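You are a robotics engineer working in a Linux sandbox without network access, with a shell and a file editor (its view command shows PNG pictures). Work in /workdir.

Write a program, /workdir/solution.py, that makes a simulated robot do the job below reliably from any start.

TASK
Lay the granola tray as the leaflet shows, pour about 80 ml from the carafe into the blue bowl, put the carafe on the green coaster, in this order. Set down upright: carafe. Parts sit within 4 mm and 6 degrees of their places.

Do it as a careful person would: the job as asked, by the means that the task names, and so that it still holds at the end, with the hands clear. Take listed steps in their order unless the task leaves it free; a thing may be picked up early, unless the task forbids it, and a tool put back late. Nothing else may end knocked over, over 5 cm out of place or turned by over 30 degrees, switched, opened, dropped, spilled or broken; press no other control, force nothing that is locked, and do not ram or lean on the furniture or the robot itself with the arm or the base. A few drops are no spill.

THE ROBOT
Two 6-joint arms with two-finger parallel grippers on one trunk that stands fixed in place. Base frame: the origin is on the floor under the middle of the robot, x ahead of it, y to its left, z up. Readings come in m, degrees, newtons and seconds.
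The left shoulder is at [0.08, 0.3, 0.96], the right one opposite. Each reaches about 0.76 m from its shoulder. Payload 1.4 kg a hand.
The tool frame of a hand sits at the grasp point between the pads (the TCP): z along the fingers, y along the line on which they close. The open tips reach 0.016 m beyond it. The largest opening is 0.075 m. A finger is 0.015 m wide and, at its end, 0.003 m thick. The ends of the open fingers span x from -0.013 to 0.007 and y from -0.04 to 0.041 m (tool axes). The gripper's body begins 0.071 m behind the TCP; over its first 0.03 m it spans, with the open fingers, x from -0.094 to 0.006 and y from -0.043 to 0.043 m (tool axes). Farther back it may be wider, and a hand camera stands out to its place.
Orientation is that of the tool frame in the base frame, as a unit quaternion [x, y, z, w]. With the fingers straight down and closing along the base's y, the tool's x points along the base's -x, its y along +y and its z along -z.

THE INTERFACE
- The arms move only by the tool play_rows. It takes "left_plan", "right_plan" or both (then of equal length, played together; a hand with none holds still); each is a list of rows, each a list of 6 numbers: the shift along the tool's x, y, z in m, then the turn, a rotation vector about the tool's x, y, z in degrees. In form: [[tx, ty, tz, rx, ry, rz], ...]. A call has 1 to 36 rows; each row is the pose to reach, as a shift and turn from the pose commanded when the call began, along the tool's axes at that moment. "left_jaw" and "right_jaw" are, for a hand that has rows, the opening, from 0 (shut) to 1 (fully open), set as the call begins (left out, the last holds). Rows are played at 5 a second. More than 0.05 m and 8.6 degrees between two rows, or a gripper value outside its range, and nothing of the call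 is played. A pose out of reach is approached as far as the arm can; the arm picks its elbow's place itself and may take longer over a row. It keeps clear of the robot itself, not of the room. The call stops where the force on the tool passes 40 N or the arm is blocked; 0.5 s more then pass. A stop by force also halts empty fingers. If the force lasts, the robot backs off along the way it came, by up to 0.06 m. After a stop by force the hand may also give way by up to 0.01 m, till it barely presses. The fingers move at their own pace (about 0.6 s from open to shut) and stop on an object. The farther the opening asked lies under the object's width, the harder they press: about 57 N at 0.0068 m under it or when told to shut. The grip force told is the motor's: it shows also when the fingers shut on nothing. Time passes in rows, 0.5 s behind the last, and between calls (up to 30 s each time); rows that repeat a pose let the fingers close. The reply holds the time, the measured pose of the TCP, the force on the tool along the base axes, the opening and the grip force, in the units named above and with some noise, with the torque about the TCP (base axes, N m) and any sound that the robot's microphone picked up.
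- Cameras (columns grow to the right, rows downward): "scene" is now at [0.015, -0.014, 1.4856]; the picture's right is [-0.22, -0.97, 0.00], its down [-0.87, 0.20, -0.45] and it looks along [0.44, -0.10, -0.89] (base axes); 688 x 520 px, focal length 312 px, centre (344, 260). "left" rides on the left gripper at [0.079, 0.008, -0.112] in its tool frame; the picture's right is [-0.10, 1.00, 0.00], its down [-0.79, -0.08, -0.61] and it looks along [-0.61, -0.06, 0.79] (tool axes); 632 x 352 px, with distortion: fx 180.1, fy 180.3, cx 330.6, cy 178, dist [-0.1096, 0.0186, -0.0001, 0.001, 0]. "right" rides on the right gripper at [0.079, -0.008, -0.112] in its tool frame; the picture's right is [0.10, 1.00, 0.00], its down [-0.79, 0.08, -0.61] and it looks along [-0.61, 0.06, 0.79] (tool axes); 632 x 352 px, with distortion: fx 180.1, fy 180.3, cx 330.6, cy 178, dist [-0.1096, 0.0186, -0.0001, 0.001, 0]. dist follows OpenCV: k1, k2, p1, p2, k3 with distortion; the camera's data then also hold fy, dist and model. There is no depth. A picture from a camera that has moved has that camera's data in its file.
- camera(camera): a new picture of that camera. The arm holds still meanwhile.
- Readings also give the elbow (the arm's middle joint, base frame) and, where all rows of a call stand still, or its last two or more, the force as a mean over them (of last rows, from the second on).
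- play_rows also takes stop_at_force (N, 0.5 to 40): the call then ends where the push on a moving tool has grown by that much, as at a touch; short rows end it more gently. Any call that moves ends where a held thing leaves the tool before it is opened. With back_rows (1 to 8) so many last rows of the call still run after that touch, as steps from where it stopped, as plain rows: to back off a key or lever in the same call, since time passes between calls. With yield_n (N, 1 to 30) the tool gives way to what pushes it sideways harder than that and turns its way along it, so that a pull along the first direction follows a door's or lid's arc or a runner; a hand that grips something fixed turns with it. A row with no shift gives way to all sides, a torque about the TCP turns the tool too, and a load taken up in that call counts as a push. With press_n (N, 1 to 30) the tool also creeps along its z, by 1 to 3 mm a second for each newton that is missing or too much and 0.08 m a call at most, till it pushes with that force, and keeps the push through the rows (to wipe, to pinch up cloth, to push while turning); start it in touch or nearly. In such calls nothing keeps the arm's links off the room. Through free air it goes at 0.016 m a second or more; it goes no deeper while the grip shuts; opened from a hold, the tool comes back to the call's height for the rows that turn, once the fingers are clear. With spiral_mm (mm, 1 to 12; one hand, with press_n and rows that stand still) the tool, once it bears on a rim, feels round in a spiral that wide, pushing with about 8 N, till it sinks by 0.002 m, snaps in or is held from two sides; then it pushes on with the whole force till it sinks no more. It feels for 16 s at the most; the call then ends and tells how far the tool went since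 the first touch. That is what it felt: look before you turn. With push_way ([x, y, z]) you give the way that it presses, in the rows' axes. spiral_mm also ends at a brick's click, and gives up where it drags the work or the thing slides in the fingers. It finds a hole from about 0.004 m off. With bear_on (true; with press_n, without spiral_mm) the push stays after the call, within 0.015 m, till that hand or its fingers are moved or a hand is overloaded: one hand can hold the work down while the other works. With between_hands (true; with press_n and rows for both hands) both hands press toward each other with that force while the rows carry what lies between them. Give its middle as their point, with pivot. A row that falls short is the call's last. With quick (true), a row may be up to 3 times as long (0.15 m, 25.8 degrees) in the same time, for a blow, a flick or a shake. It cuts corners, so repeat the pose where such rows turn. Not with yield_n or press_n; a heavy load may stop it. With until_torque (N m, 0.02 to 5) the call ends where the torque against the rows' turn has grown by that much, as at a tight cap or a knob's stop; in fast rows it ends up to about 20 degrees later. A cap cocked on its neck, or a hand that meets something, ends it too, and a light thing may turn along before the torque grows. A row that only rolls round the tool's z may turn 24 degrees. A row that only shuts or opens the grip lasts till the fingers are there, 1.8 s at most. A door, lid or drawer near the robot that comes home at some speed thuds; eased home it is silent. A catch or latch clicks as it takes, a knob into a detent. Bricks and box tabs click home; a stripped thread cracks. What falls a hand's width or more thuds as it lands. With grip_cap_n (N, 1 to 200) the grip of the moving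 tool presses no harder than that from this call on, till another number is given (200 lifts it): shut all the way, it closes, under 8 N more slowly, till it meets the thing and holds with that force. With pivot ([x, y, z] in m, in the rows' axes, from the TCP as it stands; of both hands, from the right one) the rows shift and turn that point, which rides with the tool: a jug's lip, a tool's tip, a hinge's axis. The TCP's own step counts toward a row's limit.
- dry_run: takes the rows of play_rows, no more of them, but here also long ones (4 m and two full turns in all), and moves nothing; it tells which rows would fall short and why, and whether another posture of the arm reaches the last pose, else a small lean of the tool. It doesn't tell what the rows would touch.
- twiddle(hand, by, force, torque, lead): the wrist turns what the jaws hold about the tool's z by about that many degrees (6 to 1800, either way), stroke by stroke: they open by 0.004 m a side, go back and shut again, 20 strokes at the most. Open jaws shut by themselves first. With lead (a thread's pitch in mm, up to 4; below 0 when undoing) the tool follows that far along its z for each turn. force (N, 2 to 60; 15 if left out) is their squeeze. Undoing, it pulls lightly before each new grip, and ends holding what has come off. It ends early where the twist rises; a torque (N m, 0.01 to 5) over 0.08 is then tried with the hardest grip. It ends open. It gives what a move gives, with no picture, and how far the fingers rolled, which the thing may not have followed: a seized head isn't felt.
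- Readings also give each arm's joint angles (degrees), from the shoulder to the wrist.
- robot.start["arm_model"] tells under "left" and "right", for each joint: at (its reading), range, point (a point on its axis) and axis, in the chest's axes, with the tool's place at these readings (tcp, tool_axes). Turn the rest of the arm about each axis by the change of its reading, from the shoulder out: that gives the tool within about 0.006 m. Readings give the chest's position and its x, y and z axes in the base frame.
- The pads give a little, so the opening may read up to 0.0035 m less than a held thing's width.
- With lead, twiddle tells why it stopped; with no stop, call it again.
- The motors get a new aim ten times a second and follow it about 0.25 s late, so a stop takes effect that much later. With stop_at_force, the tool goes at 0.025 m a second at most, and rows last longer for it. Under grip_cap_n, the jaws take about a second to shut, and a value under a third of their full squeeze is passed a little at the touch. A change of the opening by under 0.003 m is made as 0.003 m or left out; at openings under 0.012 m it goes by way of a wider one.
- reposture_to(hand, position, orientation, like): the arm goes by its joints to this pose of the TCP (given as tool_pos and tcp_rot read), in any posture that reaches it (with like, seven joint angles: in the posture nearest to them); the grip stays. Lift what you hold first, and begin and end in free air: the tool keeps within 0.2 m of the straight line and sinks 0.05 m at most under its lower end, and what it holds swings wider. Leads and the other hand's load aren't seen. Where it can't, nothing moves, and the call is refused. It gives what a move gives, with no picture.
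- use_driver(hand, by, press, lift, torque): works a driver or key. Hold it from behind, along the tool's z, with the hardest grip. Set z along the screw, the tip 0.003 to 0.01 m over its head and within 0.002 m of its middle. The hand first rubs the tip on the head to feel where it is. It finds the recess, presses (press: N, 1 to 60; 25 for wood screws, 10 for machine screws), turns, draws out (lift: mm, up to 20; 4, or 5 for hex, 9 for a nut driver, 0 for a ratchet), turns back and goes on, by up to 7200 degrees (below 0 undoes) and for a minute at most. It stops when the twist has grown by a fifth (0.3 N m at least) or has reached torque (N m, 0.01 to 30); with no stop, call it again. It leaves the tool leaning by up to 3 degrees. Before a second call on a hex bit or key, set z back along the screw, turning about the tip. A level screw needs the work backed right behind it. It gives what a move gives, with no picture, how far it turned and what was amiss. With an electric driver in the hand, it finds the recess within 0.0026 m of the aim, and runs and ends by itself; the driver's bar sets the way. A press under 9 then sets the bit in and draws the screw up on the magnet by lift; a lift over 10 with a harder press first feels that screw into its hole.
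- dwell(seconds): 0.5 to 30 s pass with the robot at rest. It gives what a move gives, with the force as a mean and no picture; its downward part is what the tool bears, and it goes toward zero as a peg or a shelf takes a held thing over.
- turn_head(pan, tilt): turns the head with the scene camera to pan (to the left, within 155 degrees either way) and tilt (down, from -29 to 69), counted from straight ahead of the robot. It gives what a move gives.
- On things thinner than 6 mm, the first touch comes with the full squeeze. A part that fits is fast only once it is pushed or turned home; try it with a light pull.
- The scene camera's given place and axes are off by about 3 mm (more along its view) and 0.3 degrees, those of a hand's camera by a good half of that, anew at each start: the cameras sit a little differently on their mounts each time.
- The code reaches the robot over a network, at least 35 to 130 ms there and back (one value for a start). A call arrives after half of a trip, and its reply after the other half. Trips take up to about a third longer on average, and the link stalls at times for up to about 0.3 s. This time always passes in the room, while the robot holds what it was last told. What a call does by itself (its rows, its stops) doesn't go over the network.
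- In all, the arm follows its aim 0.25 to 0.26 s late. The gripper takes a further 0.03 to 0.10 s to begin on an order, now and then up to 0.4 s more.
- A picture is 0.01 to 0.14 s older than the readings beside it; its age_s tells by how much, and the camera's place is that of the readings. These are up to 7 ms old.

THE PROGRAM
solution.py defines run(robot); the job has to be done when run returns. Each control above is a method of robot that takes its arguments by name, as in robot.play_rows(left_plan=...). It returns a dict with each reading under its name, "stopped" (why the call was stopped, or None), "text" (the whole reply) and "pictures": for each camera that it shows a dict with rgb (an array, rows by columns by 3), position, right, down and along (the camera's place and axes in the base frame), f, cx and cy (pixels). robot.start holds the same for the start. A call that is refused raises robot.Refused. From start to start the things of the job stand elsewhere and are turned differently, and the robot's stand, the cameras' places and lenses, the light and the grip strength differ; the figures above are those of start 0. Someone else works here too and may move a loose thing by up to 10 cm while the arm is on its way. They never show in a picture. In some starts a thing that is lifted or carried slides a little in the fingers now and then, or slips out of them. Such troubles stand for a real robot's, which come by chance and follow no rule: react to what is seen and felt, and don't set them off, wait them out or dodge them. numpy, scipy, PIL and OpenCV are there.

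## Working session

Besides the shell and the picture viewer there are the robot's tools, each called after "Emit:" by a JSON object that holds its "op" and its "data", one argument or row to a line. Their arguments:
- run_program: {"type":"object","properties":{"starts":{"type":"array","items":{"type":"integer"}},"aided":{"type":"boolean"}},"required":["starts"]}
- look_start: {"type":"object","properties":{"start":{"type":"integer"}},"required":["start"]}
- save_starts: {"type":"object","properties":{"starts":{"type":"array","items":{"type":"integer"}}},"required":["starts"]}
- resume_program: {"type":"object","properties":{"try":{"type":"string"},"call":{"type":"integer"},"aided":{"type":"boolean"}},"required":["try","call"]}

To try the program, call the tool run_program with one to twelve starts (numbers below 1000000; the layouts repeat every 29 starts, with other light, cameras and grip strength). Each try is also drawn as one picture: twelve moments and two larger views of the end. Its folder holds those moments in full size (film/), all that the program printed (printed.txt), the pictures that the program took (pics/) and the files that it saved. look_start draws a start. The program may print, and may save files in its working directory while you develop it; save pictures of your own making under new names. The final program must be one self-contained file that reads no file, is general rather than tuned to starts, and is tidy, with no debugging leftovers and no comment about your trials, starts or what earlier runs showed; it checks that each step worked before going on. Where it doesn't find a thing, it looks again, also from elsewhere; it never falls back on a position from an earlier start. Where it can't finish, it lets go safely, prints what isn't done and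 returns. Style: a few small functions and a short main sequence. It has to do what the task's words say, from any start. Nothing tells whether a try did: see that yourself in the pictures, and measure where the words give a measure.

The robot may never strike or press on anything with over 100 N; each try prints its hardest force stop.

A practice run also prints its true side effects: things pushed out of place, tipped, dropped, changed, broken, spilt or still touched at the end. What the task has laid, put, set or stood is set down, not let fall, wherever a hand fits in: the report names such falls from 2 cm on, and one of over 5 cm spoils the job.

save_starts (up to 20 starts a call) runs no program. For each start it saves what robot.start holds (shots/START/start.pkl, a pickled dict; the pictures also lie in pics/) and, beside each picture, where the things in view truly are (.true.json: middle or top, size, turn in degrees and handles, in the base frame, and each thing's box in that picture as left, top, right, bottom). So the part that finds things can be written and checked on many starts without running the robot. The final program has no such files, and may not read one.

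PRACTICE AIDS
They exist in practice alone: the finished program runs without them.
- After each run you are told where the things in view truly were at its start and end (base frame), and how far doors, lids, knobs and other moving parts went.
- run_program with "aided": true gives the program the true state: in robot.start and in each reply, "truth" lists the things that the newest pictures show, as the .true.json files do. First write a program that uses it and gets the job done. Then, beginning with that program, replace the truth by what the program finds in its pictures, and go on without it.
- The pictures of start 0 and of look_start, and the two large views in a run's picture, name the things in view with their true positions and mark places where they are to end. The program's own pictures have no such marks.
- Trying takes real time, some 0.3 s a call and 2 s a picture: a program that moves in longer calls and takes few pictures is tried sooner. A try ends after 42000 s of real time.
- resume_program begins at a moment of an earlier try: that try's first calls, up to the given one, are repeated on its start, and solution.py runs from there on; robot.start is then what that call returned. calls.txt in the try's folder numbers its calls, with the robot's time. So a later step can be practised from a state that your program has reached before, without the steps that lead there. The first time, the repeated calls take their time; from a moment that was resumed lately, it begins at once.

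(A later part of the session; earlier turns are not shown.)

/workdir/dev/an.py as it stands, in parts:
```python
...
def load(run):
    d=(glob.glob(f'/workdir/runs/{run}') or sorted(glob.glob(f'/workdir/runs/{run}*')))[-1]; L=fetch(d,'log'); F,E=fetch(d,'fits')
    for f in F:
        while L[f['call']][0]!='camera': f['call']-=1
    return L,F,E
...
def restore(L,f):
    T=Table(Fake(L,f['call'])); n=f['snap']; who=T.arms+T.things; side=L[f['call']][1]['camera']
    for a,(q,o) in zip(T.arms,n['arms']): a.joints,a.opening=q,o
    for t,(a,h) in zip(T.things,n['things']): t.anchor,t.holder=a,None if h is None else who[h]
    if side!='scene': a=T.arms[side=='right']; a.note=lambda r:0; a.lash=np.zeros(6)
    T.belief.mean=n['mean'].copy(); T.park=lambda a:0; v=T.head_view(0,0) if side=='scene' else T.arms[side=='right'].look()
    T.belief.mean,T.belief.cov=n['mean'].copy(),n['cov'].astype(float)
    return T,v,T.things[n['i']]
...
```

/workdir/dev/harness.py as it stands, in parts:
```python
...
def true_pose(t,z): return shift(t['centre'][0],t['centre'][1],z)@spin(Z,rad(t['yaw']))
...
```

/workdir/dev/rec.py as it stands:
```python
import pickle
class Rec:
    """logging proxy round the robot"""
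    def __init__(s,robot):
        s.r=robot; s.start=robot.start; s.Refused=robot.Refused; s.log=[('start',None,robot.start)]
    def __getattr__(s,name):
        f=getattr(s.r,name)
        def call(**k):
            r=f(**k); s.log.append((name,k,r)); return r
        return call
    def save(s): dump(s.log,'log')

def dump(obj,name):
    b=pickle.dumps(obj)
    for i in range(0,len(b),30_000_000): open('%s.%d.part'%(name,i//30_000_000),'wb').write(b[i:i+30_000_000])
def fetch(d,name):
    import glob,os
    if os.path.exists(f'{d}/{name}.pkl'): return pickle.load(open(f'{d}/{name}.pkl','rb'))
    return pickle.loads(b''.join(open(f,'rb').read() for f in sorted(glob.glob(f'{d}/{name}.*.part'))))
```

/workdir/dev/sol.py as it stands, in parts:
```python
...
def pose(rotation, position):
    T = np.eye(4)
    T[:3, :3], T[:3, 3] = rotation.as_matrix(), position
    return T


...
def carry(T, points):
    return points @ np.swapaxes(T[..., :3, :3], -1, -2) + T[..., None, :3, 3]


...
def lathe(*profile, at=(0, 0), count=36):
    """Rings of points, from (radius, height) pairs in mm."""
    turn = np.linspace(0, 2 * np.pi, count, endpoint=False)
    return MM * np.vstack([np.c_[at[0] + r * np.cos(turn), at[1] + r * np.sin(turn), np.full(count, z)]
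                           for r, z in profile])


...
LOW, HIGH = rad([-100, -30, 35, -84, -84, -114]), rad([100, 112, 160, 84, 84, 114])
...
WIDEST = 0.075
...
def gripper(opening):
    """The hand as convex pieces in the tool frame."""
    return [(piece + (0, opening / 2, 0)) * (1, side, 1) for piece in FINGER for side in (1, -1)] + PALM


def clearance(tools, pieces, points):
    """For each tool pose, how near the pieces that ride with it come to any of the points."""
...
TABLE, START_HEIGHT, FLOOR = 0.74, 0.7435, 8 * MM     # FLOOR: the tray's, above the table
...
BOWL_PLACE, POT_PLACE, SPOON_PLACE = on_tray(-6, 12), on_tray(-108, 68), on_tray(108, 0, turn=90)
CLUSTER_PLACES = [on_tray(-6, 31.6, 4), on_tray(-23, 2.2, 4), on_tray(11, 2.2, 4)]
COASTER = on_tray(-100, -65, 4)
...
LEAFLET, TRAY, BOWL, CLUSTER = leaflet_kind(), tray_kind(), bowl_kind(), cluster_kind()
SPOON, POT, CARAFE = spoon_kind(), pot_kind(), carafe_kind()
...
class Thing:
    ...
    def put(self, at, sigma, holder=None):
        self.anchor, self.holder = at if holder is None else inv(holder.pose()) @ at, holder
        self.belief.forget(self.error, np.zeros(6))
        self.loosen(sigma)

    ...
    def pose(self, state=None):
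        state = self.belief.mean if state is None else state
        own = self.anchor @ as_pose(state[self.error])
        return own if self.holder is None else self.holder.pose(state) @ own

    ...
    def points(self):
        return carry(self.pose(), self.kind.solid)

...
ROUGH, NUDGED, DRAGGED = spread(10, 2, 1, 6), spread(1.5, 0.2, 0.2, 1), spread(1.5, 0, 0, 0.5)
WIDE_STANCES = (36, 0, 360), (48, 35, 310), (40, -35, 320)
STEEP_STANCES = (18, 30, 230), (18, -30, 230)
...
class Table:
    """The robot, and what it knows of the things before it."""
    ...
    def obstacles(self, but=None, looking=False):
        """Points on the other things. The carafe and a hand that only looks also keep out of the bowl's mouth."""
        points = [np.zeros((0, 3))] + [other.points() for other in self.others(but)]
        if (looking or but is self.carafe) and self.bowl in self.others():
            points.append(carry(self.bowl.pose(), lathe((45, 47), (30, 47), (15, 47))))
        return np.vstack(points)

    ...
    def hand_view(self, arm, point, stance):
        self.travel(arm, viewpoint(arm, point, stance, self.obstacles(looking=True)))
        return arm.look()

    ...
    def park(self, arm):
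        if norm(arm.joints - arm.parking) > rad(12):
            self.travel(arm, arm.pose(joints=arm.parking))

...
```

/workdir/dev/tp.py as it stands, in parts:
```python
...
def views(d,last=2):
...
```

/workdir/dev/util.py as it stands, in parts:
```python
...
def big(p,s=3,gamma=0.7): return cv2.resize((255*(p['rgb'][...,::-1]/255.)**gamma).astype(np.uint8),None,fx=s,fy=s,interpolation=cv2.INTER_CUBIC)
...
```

View /workdir/runs/054_start3/film.png

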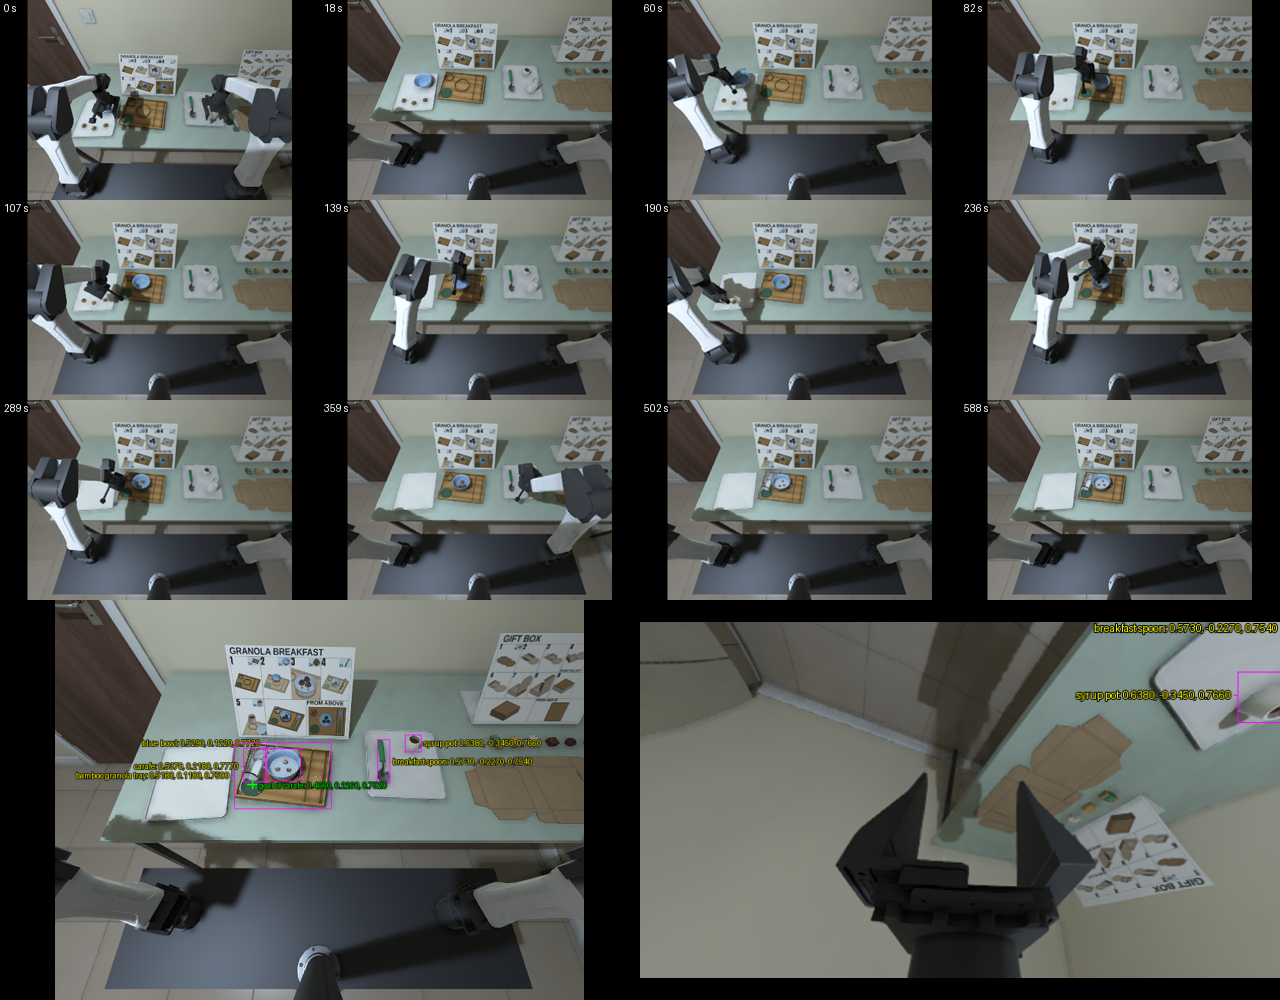

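```bash
cd /workdir/runs/054_start3; ls . pics | head -30; sed -n '262,320p' calls.txt | cut -c1-200; cd /workdir/dev; cat an.py | head -60; ls
```

```text
.:
calls.txt
film
film.png
fits.0.part
log.0.part
log.1.part
log.2.part
marks.pkl
pics
printed.txt
solution.py

pics:
000_left.json
000_left.png
000_right.json
000_right.png
000_scene.json
000_scene.png
005_scene.json
005_scene.png
008_scene.json
008_scene.png
011_left.json
011_left.png
013_left.json
013_left.png
016_left.json
016_left.png
262 455.1 s play_rows
263 462.7 s play_rows
264 468.1 s play_rows
265 468.2 s camera
266 472.8 s play_rows
267 472.9 s camera
268 476.6 s play_rows
269 476.8 s camera
270 480.9 s play_rows
271 481.1 s camera
272 487.5 s play_rows
273 494.6 s play_rows
274 494.8 s camera
275 502.3 s play_rows
276 503.7 s play_rows
277 509.9 s play_rows
278 510.1 s camera
279 511.4 s play_rows
280 513.4 s play_rows
281 513.6 s camera
282 515.3 s play_rows
283 517.2 s play_rows
284 518.5 s play_rows
285 519.7 s play_rows
286 519.9 s camera
287 522.0 s play_rows
288 522.1 s camera
289 524.2 s play_rows
290 524.4 s camera
291 530.1 s play_rows
292 530.2 s camera
293 531.8 s play_rows
294 531.9 s camera
295 533.3 s play_rows
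296 534.6 s play_rows
297 536.4 s play_rows
298 536.6 s camera
299 538.2 s play_rows
300 538.3 s camera
301 539.6 s play_rows
302 541.1 s play_rows
303 542.6 s play_rows
304 545.1 s play_rows
305 547.1 s play_rows
306 552.5 s play_rows
307 552.6 s camera
308 556.7 s play_rows
309 556.9 s camera
310 560.9 s play_rows
311 561.0 s camera
312 565.1 s play_rows
313 565.3 s camera
314 571.6 s play_rows
315 578.9 s play_rows
316 579.0 s camera
317 580.5 s play_rows
318 580.7 s camera
319 587.6 s play_rows
"""an.py RUN [name] [from to]: list the fits; an.py RUN show call[:name] ...: draw them"""
import sys,pickle,glob; sys.path.insert(0,'/workdir/dev')
from sol import *
import util as U
from rec import fetch
np.set_printoptions(precision=1,suppress=True,linewidth=200)
TN={'tray':'bamboo','bowl':'bowl','cluster':'cluster','spoon':'spoon','pot':'syrup','carafe':'carafe'}
KS={K.name:K for K in (TRAY,BOWL,CLUSTER,SPOON,POT,CARAFE,LEAFLET)}
def load(run):
    d=(glob.glob(f'/workdir/runs/{run}') or sorted(glob.glob(f'/workdir/runs/{run}*')))[-1]; L=fetch(d,'log'); F,E=fetch(d,'fits')
    for f in F:
        while L[f['call']][0]!='camera': f['call']-=1
    return L,F,E
def mid(name,T): return (T@[0,0,{'tray':.01,'bowl':.024,'cluster':.0115,'spoon':.011,'pot':.022,'carafe':.056}[name],1])[:3]
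def err(L,f):
    tr=L[f['call']][2].get('truth'); 
    if not tr: return None
    T0=[t for t in tr+L[0][2]['truth'] if 'bamboo' in t['name']][0]; T0=shift(*T0['centre'][:2],.74)@spin(Z,rad(T0['yaw']))
    P=T0@inv(f['tray'])@f['pose'] if f['name']!='tray' else f['pose']; c=mid(f['name'],P); ts=[t for t in tr if TN[f['name']] in t['name'] and 'centre' in t]
    if not ts: return None
    t=min(ts,key=lambda t:norm(c-t['centre'])); return (c-t['centre'])*1e3,(deg(heading(P))-t['yaw']+180)%360-180,deg(slant(P)),t['tilt']
class Fake:
    def __init__(s,L,c): s.start=L[0][2]; s.r=L[c][2]
    def camera(s,camera): return s.r
    def turn_head(s,**k): pass
    def dwell(s,**k): pass
def restore(L,f):
    T=Table(Fake(L,f['call'])); n=f['snap']; who=T.arms+T.things; side=L[f['call']][1]['camera']
    for a,(q,o) in zip(T.arms,n['arms']): a.joints,a.opening=q,o
    for t,(a,h) in zip(T.things,n['things']): t.anchor,t.holder=a,None if h is None else who[h]
    if side!='scene': a=T.arms[side=='right']; a.note=lambda r:0; a.lash=np.zeros(6)
    T.belief.mean=n['mean'].copy(); T.park=lambda a:0; v=T.head_view(0,0) if side=='scene' else T.arms[side=='right'].look()
    T.belief.mean,T.belief.cov=n['mean'].copy(),n['cov'].astype(float)
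    return T,v,T.things[n['i']]
def refit(L,f):
    T,v,th=restore(L,f); View.debug=None; ok=T.see(v,th)
    return dict(f,ok=ok,pose=th.pose(),cam=v.pose(),tray=T.tray.pose(),debug=View.debug)
def picture(L,f,S=2,crop=True):
    p=list(L[f['call']][2]['pictures'].values())[0]; v=View(p,Belief(),lambda s:f['cam'],[]); im=U.big(p,S,0.75); K=KS[f['name']]
    for T,col in ((f['before'],(0,0,255)),(f['pose'],(255,0,0))):
        uv=np.vstack([v.pixels(v.silhouette(carry(T,o.points),f['cam'])[0]) for o in K.outlines]); U.dots(im,uv,S,col,1)
    d=f['debug']
    if d: r=d['rows']; U.dots(im,r[d['good']>.3,5:7],S,(0,255,255),1); U.dots(im,r[(d['good']<=.3)&(r[:,7]>.3),5:7],S,(255,0,255),1)
    if crop and len(uv):
        c=(uv.min(0)+uv.max(0))/2; h=min(max(np.ptp(uv,axis=0).max()/2+20,40),200)*S
        im=cv2.resize(cv2.getRectSubPix(im,(int(2*h),int(2*h)),tuple((c+.5)*S)),(400,400),interpolation=cv2.INTER_AREA)
    cv2.putText(im,'%d %s %s'%(f['call'],f['name'],f['ok']),(5,20),0,.6,(255,255,255),2); return im
if __name__=='__main__':
    L,F,E=load(sys.argv[1]); a=sys.argv[2:]; again=lambda f:f
    if a and a[0]=='re': a=a[1:]; again=lambda f:refit(L,f)
    if a and a[0] in('show','full'):
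        ims=[]; import os; os.system('rm -f /workdir/dev/a.png')
        for x in a[1:]:
            c,_,n=x.partition(':'); fs=[f for f in F if f['call']<=int(c) and (f['name']==n if n else f['name']!='tray')]
            ims+=[picture(L,again(fs[-1]),4,True) if a[0]=='show' else picture(L,again(fs[-1]),2,False)]
        cv2.imwrite('/workdir/dev/a.png',U.mont(ims,min(4,len(ims)) if a[0]=='show' else min(2,len(ims)),1 if a[0]=='show' or len(ims)==1 else .7)); sys.exit()
    names=a[0].split(',') if a else TN; lo,hi=(int(a[1]),int(a[2])) if len(a)>2 else (0,9999); out=[]
    for f in F:
        if f['name'] in names and lo<=f['call']<=hi:
            f=again(f); d=f['debug']; e=err(L,f)
__pycache__
a.png
an.py
b.png
ba.pkl
ba.py
base.py
bm.py
bp.pkl
bp.py
bp2.py
bp3.py
bp4.py
build.sh
c.png
ca1.py
ca2.py
cal1.py
cal2.py
cal3.py
cl.py
cl2.py
cl3.py
cl4.py
cl5.py
cm.py
cm2.py
cp0.py
cp1.py
cp2.py
cp3.py
ctl.py
d26.py
d28.py
d29.py
d30.py
d31.py
d32.py
d39.py
e1.py
e2.py
e3.py
e4.py
e5.py
e6.py
e7.py
e8.py
ed.py
ev1.py
ev2.py
ev3.py
exp.py
fin.py
final.py
final_c12_start.py
foot.py
fric.py
fric2.py
full.txt
gr.py
harness.py
hd.txt
head.txt
inj.txt
k4.py
k5.py
k6.py
kfit.py
kfit2.py
kfit3.py
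kfit4.py
kin.py
lagstat.py
last2.py
lay.py
lead.py
leaf.py
leaflet_top.png
lf.py
lf2.py
lf3.py
lf4.py
lf5.py
lo.py
lo2.py
lo3.py
lu.py
lu2.py
lu3.py
lu4.py
lv.py
lv2.py
mk.sh
mont.py
moved.py
parts
parts_c10
parts_c11
parts_c5
parts_c6
parts_c7
parts_c8
parts_c9
path.py
pb.py
pc.py
plan0.py
plan1.py
plan2.py
pm.py
pnp.py
pourtest.py
pt.py
pv.py
pz.py
rec.py
reg.py
rel.py
rf.py
rl.py
score.py
see.py
seq.py
sh.py
shapes.py
short.txt
sk.py
slides.py
sol.py
sp1.py
spn.py
spy.py
sv.py
t1.png
t1.py
t2.png
t2.py
t3.png
t3.py
t4.py
t5.py
tab.py
tb.py
tl.py
tp.pkl
tp.py
tp2.py
tp3.py
tq.pkl
tq.py
tq2.py
uc.py
us.py
util.py
v1.py
v2.py
wash.txt
watch.txt
zs.py
zz.py
```

```bash
cd /workdir/dev; cat > kn.py <<'E'
from an import *
L,F,E=load(sys.argv[1]); lo,hi=int(sys.argv[2]),int(sys.argv[3])
for i in range(lo,hi):
    n,a,r=L[i]; c=[t for t in r.get('truth') or [] if t['name']=='carafe']
    print(i,n,a.get('camera','') if n=='camera' else [ (k,len(v)) for k,v in a.items() if 'plan' in k], 'L',np.array(r['left_tool_pos'])*1e3,'R',np.array(r['right_tool_pos'])*1e3,[(np.array(t['centre'])*1e3,t['tilt']) for t in c],r.get('stopped'), [s for s in r['text'].split('\n') if 'sound' in s or 'thud' in s or 'heard' in s])
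for e in E:
    if lo<=e[0]<hi and e[1]!='settle': print(e)
E
python kn.py 054_start3 240 282; cat /workdir/runs/054_start3/printed.txt
```

```text
levels 0.079 0.045 77.59638495359061
levels 0.079 0.034 81.98212017586712
80 ml poured
mark 267
true off [13.2  3.   2.8] measure error [0.5 0.7 0.5]
a cluster lies off its place in the milk; setting it back
the carafe is not where it was set down
true off [3.9 2.  3.6] measure error [2.3 1.1 1.2]Traceback (most recent call last):
  File "/workdir/dev/kn.py", line 5, in <module>
    print(i,n,a.get('camera','') if n=='camera' else [ (k,len(v)) for k,v in a.items() if 'plan' in k], 'L',np.array(r['left_tool_pos'])*1e3,'R',np.array(r['right_tool_pos'])*1e3,[(np.array(t['centre'])*1e3,t['tilt']) for t in c],r.get('stopped'), [s for s in r['text'].split('\n') if 'sound' in s or 'thud' in s or 'heard' in s])
                                                                                                                     ~^^^^^^^^^^^^^^^^^
KeyError: 'left_tool_pos'
```

```bash
cd /workdir/dev; sed -i "s/np.array(r\['left_tool_pos'\])/np.array(r.get('left_tool_pos',[]))/; s/np.array(r\['right_tool_pos'\])/np.array(r.get('right_tool_pos',[]))/; s/r\['text'\]/r.get('text','')/" kn.py; python kn.py 054_start3 240 282
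```

```text
240 camera right L [] R [] [(array([480., 158., 837.]), 81)] None []
241 play_rows [('right_plan', 20)] L [ 156.4  575.3 1016.2] R [507.9 139.9 865.5] [(array([506., 141., 862.]), 10)] None []
242 camera right L [] R [] [(array([506., 141., 862.]), 10)] None []
243 play_rows [('right_plan', 6)] L [ 156.4  575.4 1016.2] R [515.2 136.4 870.3] [(array([513., 137., 868.]), 1)] None []
244 camera right L [] R [] [(array([513., 137., 868.]), 1)] None []
245 play_rows [('right_plan', 19)] L [ 156.3  575.4 1016.2] R [465.2 223.8 844.2] [(array([464., 224., 840.]), 1)] None []
246 camera right L [] R [] [(array([464., 224., 840.]), 1)] None []
247 play_rows [('right_plan', 4)] L [ 156.3  575.4 1016.2] R [466.7 223.8 842.7] [(array([464., 225., 839.]), 1)] None []
248 camera right L [] R [] [(array([464., 226., 839.]), 1)] None []
249 play_rows [('right_plan', 3)] L [ 156.3  575.4 1016.2] R [467.1 223.4 842.8] [(array([464., 226., 839.]), 1)] None []
250 play_rows [('right_plan', 3)] L [ 156.3  575.4 1016.2] R [466.2 221.3 840.2] [(array([462., 224., 836.]), 0)] None []
251 play_rows [('right_plan', 3)] L [ 156.3  575.4 1016.2] R [466.3 221.5 840.4] [(array([462., 224., 836.]), 1)] None []
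252 play_rows [('right_plan', 6)] L [ 156.3  575.4 1016.2] R [465.2 224.1 824.7] [(array([464., 225., 821.]), 1)] None []
253 camera right L [] R [] [(array([464., 225., 821.]), 1)] None []
254 play_rows [('right_plan', 3)] L [ 156.3  575.4 1016.2] R [465.6 223.5 824.3] [(array([464., 225., 820.]), 1)] None []
255 play_rows [('right_plan', 3)] L [ 156.3  575.4 1016.2] R [466.1 222.3 823.8] [(array([463., 224., 819.]), 1)] None []
256 play_rows [('right_plan', 5)] L [ 156.3  575.4 1016.2] R [466.8 222.2 817.2] [(array([463., 225., 813.]), 1)] None []
257 camera right L [] R [] [(array([463., 225., 813.]), 1)] None []
258 play_rows [('right_plan', 3)] L [ 156.3  575.4 1016.2] R [466.9 221.9 817.2] [(array([463., 224., 813.]), 1)] None []
259 play_rows [('right_plan', 3)] L [ 156.2  575.4 1016.2] R [466.2 221.  815.8] [(array([462., 223., 811.]), 1)] None []
260 play_rows [('right_plan', 3)] L [ 156.2  575.5 1016.2] R [465.3 220.1 814. ] [(array([462., 224., 808.]), 0)] None []
261 play_rows [('right_plan', 8)] L [ 156.2  575.5 1016.2] R [453.8 208.3 841.9] [(array([462., 224., 808.]), 0)] None []
262 play_rows [('right_plan', 6)] L [ 156.2  575.5 1016.1] R [443.5 196.  870. ] [(array([462., 224., 808.]), 0)] None []
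263 play_rows [('right_plan', 34)] L [ 156.2  575.5 1016.1] R [ 157.8 -571.2 1013.7] [(array([462., 224., 808.]), 0)] None []
264 play_rows [('left_plan', 23)] L [486.5 224.6 866. ] R [ 157.7 -571.9 1014.4] [(array([462., 224., 808.]), 0)] None []
265 camera left L [] R [] [(array([462., 224., 808.]), 0)] None []
266 play_rows [('left_plan', 18)] L [492.3 205.7 875. ] R [ 157.6 -572.3 1014.7] [(array([476., 222., 812.]), 14)] None []
267 camera left L [] R [] [(array([476., 222., 812.]), 14)] None []
268 play_rows [('left_plan', 14)] L [526.  118.1 862.5] R [ 157.4 -572.7 1015. ] [(array([537., 218., 777.]), 91)] None []
269 camera left L [] R [] [(array([537., 218., 777.]), 91)] None []
270 play_rows [('left_plan', 16)] L [520.4 126.3 859. ] R [ 157.4 -573.  1015.3] [(array([537., 218., 777.]), 91)] None []
271 camera left L [] R [] [(array([537., 218., 777.]), 91)] None []
272 play_rows [('left_plan', 27)] L [ 158.4  571.9 1014. ] R [ 157.3 -573.4 1015.4] [(array([537., 218., 777.]), 91)] None []
273 play_rows [('right_plan', 32)] L [ 158.1  572.6 1014.5] R [487.9  91.4 887.1] [(array([537., 218., 777.]), 91)] None []
274 camera right L [] R [] [(array([537., 218., 777.]), 91)] None []
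275 play_rows [('right_plan', 31)] L [ 158.   573.2 1014.7] R [ 159.1 -570.  1013.8] [(array([537., 218., 777.]), 91)] None []
276 play_rows [('left_plan', 3)] L [ 157.   573.2 1014.8] R [ 159.  -570.2 1013.9] [(array([537., 218., 777.]), 91)] None []
277 play_rows [('left_plan', 27)] L [500.8 146.1 849.6] R [ 159.  -570.9 1014.2] [(array([537., 218., 777.]), 91)] None []
278 camera left L [] R [] [(array([537., 218., 777.]), 91)] None []
279 play_rows [('left_plan', 3)] L [500.9 145.9 849.7] R [ 159.  -571.  1014.3] [(array([537., 218., 777.]), 91)] None []
280 play_rows [('left_plan', 7)] L [504.4 142.5 807.5] R [ 158.9 -571.2 1014.4] [(array([537., 218., 777.]), 91)] None []
281 camera left L [] R [] [(array([537., 218., 777.]), 91)] None []
(244, 'set_down', ['right', 'carafe', array([[-0.8, -0.6,  0. , -0.1],
       [ 0.6, -0.8,  0. , -0.1],
       [ 0. ,  0. ,  1. ,  0. ],
       [ 0. ,  0. ,  0. ,  1. ]])])
(259, 'release', ['right', 'carafe', np.float64(0.752), 'tray'])
(262, 'look_over', ['right', 'carafe'])
(267, 'lay', ['carafe', array([[ 1. ,  0. ,  0. , -0.1],
       [ 0. ,  1. ,  0. , -0.1],
       [ 0. ,  0. ,  1. ,  0. ],
       [ 0. ,  0. ,  0. ,  1. ]]), 3.3])
(267, 'mark', [])
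(274, 'pick', ['left', 'cluster', array([[-0.6, -0.8,  0.2, -0. ],
       [-0.7,  0.6,  0.2, -0. ],
       [-0.3,  0. , -1. ,  0. ],
       [ 0. ,  0. ,  0. ,  1. ]])])
```

```bash
cd /workdir/dev; cat > kn2.py <<'E'
from an import *
L,F,E=load('054_start3')
ims=[]
for c in (265,267):
    f=[f for f in F if f['call']==c][0]; T,v,th=restore(L,f); a=T.arms[0]
    print(c,'opening',a.opening,'tool',a.pose()[:3,3]*1e3,'carafe',T.carafe.pose()[:3,3]*1e3,'holder',T.carafe.holder is T.tray)
    print(' axes',a.pose()[:3,:3].T.round(2).tolist())
    for o in (a.opening,WIDEST): print('  gap',o,1e3*clearance(a.pose()[None],gripper(o),T.carafe.points()),1e3*clearance(a.pose()[None],gripper(o),T.obstacles(looking=True)[::3]+(0,0,.02)))
    ims.append(U.big(list(L[c][2]['pictures'].values())[0],1,.75))
cv2.imwrite('a.png',np.vstack(ims))
E
python kn2.py
```

```text
265 opening 0.035 tool [489.5 225.2 868.7] carafe [467.8 224.8 752. ] holder True
 axes [[-0.94, -0.32, -0.12], [-0.33, 0.95, -0.0], [0.11, 0.03, -0.99]]
  gap 0.035 [-0.4] [-0.]
  gap 0.075 [11.5] [10.9]
267 opening 0.0353 tool [496.  205.5 878.8] carafe [465.7 224.2 752.1] holder True
 axes [[-0.73, 0.65, -0.18], [0.66, 0.75, 0.05], [0.17, -0.08, -0.98]]
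  gap 0.0353 [10.9] [10.2]
  gap 0.075 [16.7] [15.8]
```

View /workdir/dev/a.png

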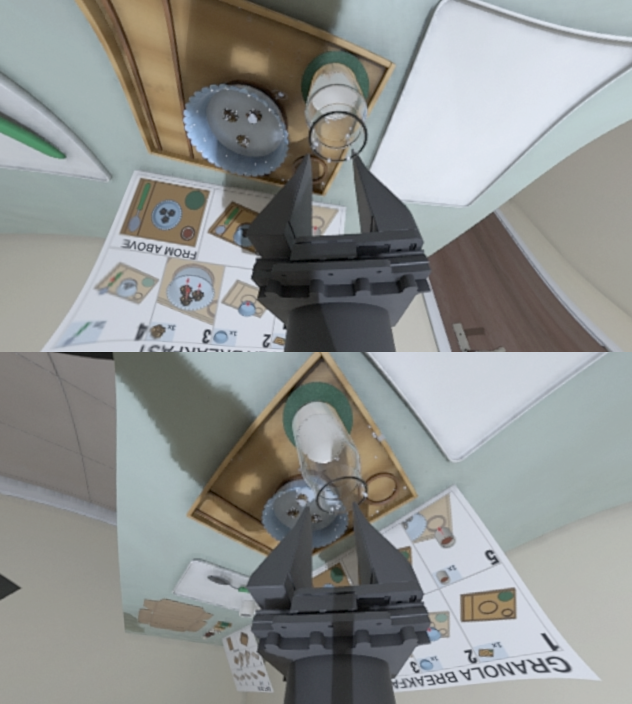

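```bash
cd /workdir/dev; ls ../shots | tr '\n' ' '; ls ../shots/3 ../shots/3/pics; cat harness.py | head -70; nproc
```

```text
0 1 10 11 12 13 14 15 16 17 18 19 2 20 21 22 23 24 25 26 27 28 29 3 30 31 32 33 34 35 36 37 38 39 4 5 6 7 8 9 ../shots/3:
pics
start.pkl

../shots/3/pics:
000_left.json
000_left.png
000_left.true.json
000_right.json
000_right.png
000_right.true.json
000_scene.json
000_scene.png
000_scene.true.json
"""rebuilds a table from the truth in the middle of a try (both arms parked, after a head picture)"""
import numpy as np, sol as S
from sol import *
def true_pose(t,z): return shift(t['centre'][0],t['centre'][1],z)@spin(Z,rad(t['yaw']))
def rebuild(robot):
    truth=robot.start['truth']; pics=dict(robot.start['pictures'])
    for side in ('left','right'): pics[side]=robot.camera(camera=side)['pictures'][side]
    st=dict(robot.dwell(seconds=0.5)); st['arm_model']=robot.start['arm_model']; st['pictures']=pics; robot.start=st
    robot.log[0]=('start',None,st)
    T=S.Table(robot); by=lambda n:[t for t in truth if n in t['name']]
    T.tray.put(true_pose(by('bamboo')[0],TABLE),spread(2,0,0,1))
    for th,t,z in [(T.bowl,by('bowl')[0],0),(T.spoon,by('spoon')[0],0),(T.pot,by('pot')[0],0)]+[(c,t,4*MM) for c,t in zip(T.clusters,by('cluster'))]:
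        th.put(true_pose(t,TABLE+FLOOR+z),spread(1,.2,.2,1),T.tray); th.origin=th.pose()
    T.carafe.put(true_pose(by('carafe')[0],START_HEIGHT),spread(10,.7,.3,6))
    view=T.head_view(0,62); top=view.pixels(area(0.25,0.75,-0.7,0.55,TABLE)); cast=np.median(view.sample(view.tone,top)[view.sample(view.free,top)>0.99],0)
    S.seek(T,view,cast,T.leaflet,T.laid()); return T
def clusters(robot):
    r=[x[2] for x in robot.log if x[2] and x[2].get('truth') and sum('cluster' in t['name'] for t in x[2]['truth'])==3]
    return [(*np.round(np.array(t['centre'])*1e3).astype(int).tolist(),round(t['yaw'])) for t in r[-1]['truth'] if 'cluster' in t['name']]
2
```

```bash
cd /workdir/dev; cp final_c12_start.py ../solution.py; cat > aud.py <<'E'
"""aud.py: true clearance of all looks and the routes between them, on all layouts"""
import sys,pickle,json,glob; sys.path.insert(0,'/workdir/dev')
from sol import *
import sol as S, harness as H
np.set_printoptions(precision=1,suppress=True,linewidth=200)
class F: 
    def __init__(s,st): s.start=st
def filled(th):
    k=th.kind
    if k is CARAFE: P=lathe(*[(np.interp(z,(0,75,95,112),(26,24.5,20,20)),z) for z in range(40,113,6)],(14,112),(8,112),(2,112))
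    elif k is POT: P=lathe(*[(22.5,z) for z in range(14,45,6)],(14,44),(6,44))
    elif k is BOWL: P=np.r_[k.solid,lathe((45,47),(30,47),(15,47))]
    else: P=k.solid
    return carry(th.pose(),P)
def table(n,stage):
    st=pickle.load(open(f'../shots/{n}/start.pkl','rb')); tr=[]
    for f in glob.glob(f'../shots/{n}/pics/*scene.true.json'):
        j=json.load(open(f)); tr+=j if isinstance(j,list) else j.get('things',[])
    T=Table(F(st)); by=lambda n:[t for t in tr if n in t['name']]
    z=np.zeros(6); T.tray.put(H.true_pose(by('bamboo')[0],TABLE),z)
    parts=[(T.bowl,BOWL_PLACE,'bowl',0),*[(c,p,'cluster',i) for i,(c,p) in enumerate(zip(T.clusters,CLUSTER_PLACES))],(T.spoon,SPOON_PLACE,'spoon',0),(T.pot,POT_PLACE,'pot',0),(T.carafe,COASTER,'carafe',0)]
    for i,(th,p,name,k) in enumerate(parts):
        if i<stage: th.put(T.tray.pose()@p,z,T.tray)
        elif len(by(name))>k: th.put(H.true_pose(by(name)[k],START_HEIGHT),z)
    return T
def tour(T,arm,point,stances,opening):
    arm.opening=opening; arm.joints=arm.parking.copy(); worst=(1,None); views=[]
    def glide(*corners,pace=0):
        nonlocal worst
        c=np.clip([arm.joints,*corners],LOW-rad(2),HIGH+rad(2)); q=np.linspace(c[:-1],c[1:],3,endpoint=False,axis=1).reshape(-1,6); q=np.r_[q,c[-1:]]
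        tools=arm.pose(joints=q); tools=tools[tools[:,2,3]<.95]
        for th in (T.carafe,T.pot,T.bowl):
            if th.anchor is not None and len(tools): worst=min(worst,(clearance(tools,gripper(opening),filled(th)).min(),th.kind.name))
        arm.joints=c[-1]
    arm.glide=glide; arm.look=lambda:None
    for s in stances:
        with suppress(Trouble):
            T.hand_view(arm,point,s); cam=arm.pose()@arm.mount; d=point-cam[:3,3]; views.append((norm(d)*1e3,deg(np.arccos(-d[2]/norm(d)))))
    T.park(arm); return worst,views
if __name__=='__main__':
  rng=np.random.default_rng(0); R={}; V={}
  for n in range(int(sys.argv[1]),29,int(sys.argv[2])):
    for stage,name,stances in [(7,'carafe','STEEP'),(7,'bowl','STEEP'),(6,'pot','STEEP'),(6,'bowl','STEEP'),(5,'spoon','STEEP'),(0,'tray','WIDE'),(6,'carafe','CLOSE'),(4,'spoon','CLOSE'),(5,'pot','CLOSE'),(7,'tray','CLOSE')]:
        T=table(n,stage); th=getattr(T,name)
        if th.anchor is None: continue
        for arm in T.arms:
            o=rng.choice([.035,.061,.075]); w,v=tour(T,arm,th.pose()[:3,3],getattr(S,stances+'_STANCES'),o)
            R.setdefault((stage,name,stances),[]).append((round(w[0]*1e3,1),n,arm.side,int(o*1e3),w[1])); V.setdefault((stage,name,stances),[]).extend(v)
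  for k,v in R.items(): print(k,'views',len(V[k]),np.mean(V[k],0),np.max(V[k],0),'<5mm: %d <10: %d of %d'%(sum(x[0]<5 for x in v),sum(x[0]<10 for x in v),len(v)),[(float(x[0]),*x[1:]) for x in sorted(v)[:3]])
E
export OMP_NUM_THREADS=1 OPENBLAS_NUM_THREADS=1; time (python aud.py 0 2 > aud0.txt & python aud.py 1 2 > aud1.txt; wait); cat aud0.txt aud1.txt
```

```text
Traceback (most recent call last):
  File "/workdir/dev/aud.py", line 47, in <module>
    o=rng.choice([.035,.061,.075]); w,v=tour(T,arm,th.pose()[:3,3],getattr(S,stances+'_STANCES'),o)
                                        ~~~~^^^^^^^^^^^^^^^^^^^^^^^^^^^^^^^^^^^^^^^^^^^^^^^^^^^^^^^
  File "/workdir/dev/aud.py", line 38, in tour
    T.hand_view(arm,point,s); cam=arm.pose()@arm.mount; d=point-cam[:3,3]; views.append((norm(d)*1e3,deg(np.arccos(-d[2]/norm(d)))))
    ~~~~~~~~~~~^^^^^^^^^^^^^
  File "/workdir/dev/sol.py", line 964, in hand_view
    self.travel(arm, viewpoint(arm, point, stance, self.obstacles(looking=True)))
    ~~~~~~~~~~~^^^^^^^^^^^^^^^^^^^^^^^^^^^^^^^^^^^^^^^^^^^^^^^^^^^^^^^^^^^^^^^^^^
  File "/workdir/dev/sol.py", line 968, in travel
    arm.glide(*route(arm, tool, gripper(arm.opening), self.obstacles()), pace=35 * MM)
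    ~~~~~~~~~^^^^^^^^^^^^^^^^^^^^^^^^^^^^^^^^^^^^^^^^^^^^^^^^^^^^^^^^^^^^^^^^^^^^^^^^^
  File "/workdir/dev/aud.py", line 33, in glide
    if th.anchor is not None and len(tools): worst=min(worst,(clearance(tools,gripper(opening),filled(th)).min(),th.kind.name))
                                                   ~~~^^^^^^^^^^^^^^^^^^^^^^^^^^^^^^^^^^^^^^^^^^^^^^^^^^^^^^^^^^^^^^^^^^^^^^^^^
TypeError: '<' not supported between instances of 'str' and 'NoneType'
Traceback (most recent call last):
  File "/workdir/dev/aud.py", line 47, in <module>
    o=rng.choice([.035,.061,.075]); w,v=tour(T,arm,th.pose()[:3,3],getattr(S,stances+'_STANCES'),o)
                                        ~~~~^^^^^^^^^^^^^^^^^^^^^^^^^^^^^^^^^^^^^^^^^^^^^^^^^^^^^^^
  File "/workdir/dev/aud.py", line 38, in tour
    T.hand_view(arm,point,s); cam=arm.pose()@arm.mount; d=point-cam[:3,3]; views.append((norm(d)*1e3,deg(np.arccos(-d[2]/norm(d)))))
    ~~~~~~~~~~~^^^^^^^^^^^^^
  File "/workdir/dev/sol.py", line 964, in hand_view
    self.travel(arm, viewpoint(arm, point, stance, self.obstacles(looking=True)))
    ~~~~~~~~~~~^^^^^^^^^^^^^^^^^^^^^^^^^^^^^^^^^^^^^^^^^^^^^^^^^^^^^^^^^^^^^^^^^^
  File "/workdir/dev/sol.py", line 968, in travel
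    arm.glide(*route(arm, tool, gripper(arm.opening), self.obstacles()), pace=35 * MM)
    ~~~~~~~~~^^^^^^^^^^^^^^^^^^^^^^^^^^^^^^^^^^^^^^^^^^^^^^^^^^^^^^^^^^^^^^^^^^^^^^^^^
  File "/workdir/dev/aud.py", line 33, in glide
    if th.anchor is not None and len(tools): worst=min(worst,(clearance(tools,gripper(opening),filled(th)).min(),th.kind.name))
                                                   ~~~^^^^^^^^^^^^^^^^^^^^^^^^^^^^^^^^^^^^^^^^^^^^^^^^^^^^^^^^^^^^^^^^^^^^^^^^^
TypeError: '<' not supported between instances of 'str' and 'NoneType'

real	0m2.365s
user	0m3.246s
sys	0m0.103s
```

```bash
cd /workdir/dev; sed -i "s/worst=(1,None)/worst=(1,'')/" aud.py; export OMP_NUM_THREADS=1 OPENBLAS_NUM_THREADS=1; time (python aud.py 0 2 > aud0.txt & python aud.py 1 2 > aud1.txt; wait); cat aud0.txt aud1.txt
```

```text
(7, 'carafe', 'STEEP') views 60 [239.   24.7] [260.  42.] <5mm: 10 <10: 18 of 30 [(-3.0, 28, 'left', 35, 'carafe'), (-2.7, 2, 'left', 35, 'carafe'), (-1.0, 4, 'right', 35, 'carafe')]
(7, 'bowl', 'STEEP') views 60 [234.   30.5] [260.  42.] <5mm: 0 <10: 0 of 30 [(12.5, 24, 'left', 35, 'carafe'), (14.7, 10, 'left', 35, 'carafe'), (14.8, 8, 'left', 35, 'carafe')]
(6, 'pot', 'STEEP') views 52 [234.6  31.7] [260.  42.] <5mm: 0 <10: 0 of 30 [(34.7, 22, 'left', 75, 'pot'), (35.3, 10, 'left', 75, 'bowl'), (35.4, 18, 'left', 75, 'bowl')]
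(6, 'bowl', 'STEEP') views 60 [234.   30.5] [260.  42.] <5mm: 0 <10: 0 of 30 [(31.2, 12, 'left', 61, 'bowl'), (31.6, 10, 'right', 35, 'bowl'), (33.1, 22, 'left', 35, 'bowl')]
(5, 'spoon', 'STEEP') views 50 [234.2  28.8] [260.  42.] <5mm: 0 <10: 0 of 30 [(23.0, 26, 'right', 35, 'carafe'), (35.0, 4, 'right', 61, 'bowl'), (35.4, 18, 'right', 75, 'bowl')]
(0, 'tray', 'WIDE') views 90 [328.3  40.1] [360.  48.] <5mm: 0 <10: 0 of 30 [(59.2, 26, 'right', 61, 'carafe'), (70.7, 18, 'right', 75, 'carafe'), (71.5, 14, 'right', 61, 'carafe')]
(6, 'carafe', 'CLOSE') views 52 [230.   36.5] [250.  54.] <5mm: 8 <10: 14 of 30 [(-7.2, 8, 'right', 35, 'carafe'), (-6.5, 18, 'right', 35, 'carafe'), (-6.2, 12, 'right', 35, 'carafe')]
(4, 'spoon', 'CLOSE') views 45 [207.3  28.5] [230.  42.] <5mm: 0 <10: 0 of 30 [(17.2, 10, 'right', 75, 'carafe'), (17.9, 28, 'right', 75, 'carafe'), (18.0, 12, 'right', 75, 'carafe')]
(5, 'pot', 'CLOSE') views 46 [207.2  29.1] [230.  54.] <5mm: 0 <10: 12 of 30 [(7.4, 16, 'right', 35, 'pot'), (7.5, 20, 'right', 35, 'pot'), (7.7, 10, 'right', 35, 'pot')]
(7, 'tray', 'CLOSE') views 90 [228.3  32.5] [250.  48.] <5mm: 0 <10: 0 of 30 [(14.9, 10, 'left', 75, 'carafe'), (15.3, 18, 'right', 75, 'carafe'), (15.4, 28, 'left', 75, 'carafe')]
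(7, 'carafe', 'STEEP') views 52 [238.7  25. ] [260.  42.] <5mm: 4 <10: 11 of 28 [(-1.3, 21, 'left', 35, 'carafe'), (-0.9, 3, 'left', 35, 'carafe'), (2.8, 5, 'left', 61, 'carafe')]
(7, 'bowl', 'STEEP') views 56 [233.8  31.4] [260.  42.] <5mm: 0 <10: 0 of 28 [(14.0, 25, 'left', 35, 'carafe'), (14.4, 5, 'left', 35, 'carafe'), (15.3, 3, 'left', 75, 'carafe')]
(6, 'pot', 'STEEP') views 50 [238.4  34.9] [260.  42.] <5mm: 0 <10: 0 of 28 [(33.0, 25, 'right', 75, 'bowl'), (34.8, 21, 'left', 75, 'bowl'), (35.1, 23, 'right', 75, 'bowl')]
(6, 'bowl', 'STEEP') views 56 [233.8  31.4] [260.  42.] <5mm: 0 <10: 0 of 28 [(31.7, 21, 'right', 75, 'bowl'), (31.8, 21, 'left', 35, 'bowl'), (32.1, 13, 'right', 61, 'bowl')]
(5, 'spoon', 'STEEP') views 48 [236.2  29.5] [260.  42.] <5mm: 0 <10: 0 of 28 [(20.3, 27, 'right', 35, 'carafe'), (31.5, 1, 'left', 35, 'bowl'), (31.7, 3, 'left', 75, 'bowl')]
(0, 'tray', 'WIDE') views 84 [327.1  40.3] [360.  54.] <5mm: 0 <10: 0 of 28 [(50.9, 27, 'right', 61, 'carafe'), (79.0, 5, 'left', 75, 'bowl'), (80.3, 17, 'left', 35, 'bowl')]
(6, 'carafe', 'CLOSE') views 45 [224.   30.4] [250.  48.] <5mm: 8 <10: 14 of 28 [(-6.4, 19, 'right', 35, 'carafe'), (-3.5, 13, 'right', 35, 'carafe'), (-3.4, 9, 'right', 35, 'carafe')]
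(4, 'spoon', 'CLOSE') views 46 [208.7  31.6] [230.  54.] <5mm: 0 <10: 0 of 28 [(14.3, 1, 'right', 75, 'carafe'), (14.5, 13, 'right', 75, 'carafe'), (15.2, 3, 'right', 61, 'carafe')]
(5, 'pot', 'CLOSE') views 42 [210.2  31.1] [250.  54.] <5mm: 0 <10: 10 of 28 [(7.4, 25, 'right', 35, 'pot'), (7.6, 9, 'right', 35, 'pot'), (7.6, 17, 'right', 35, 'pot')]
(7, 'tray', 'CLOSE') views 84 [228.8  33.6] [250.  54.] <5mm: 0 <10: 0 of 28 [(14.6, 27, 'left', 61, 'carafe'), (15.1, 17, 'left', 35, 'carafe'), (15.3, 25, 'left', 75, 'carafe')]
real	1m4.890s
user	2m2.465s
sys	0m0.478s
```

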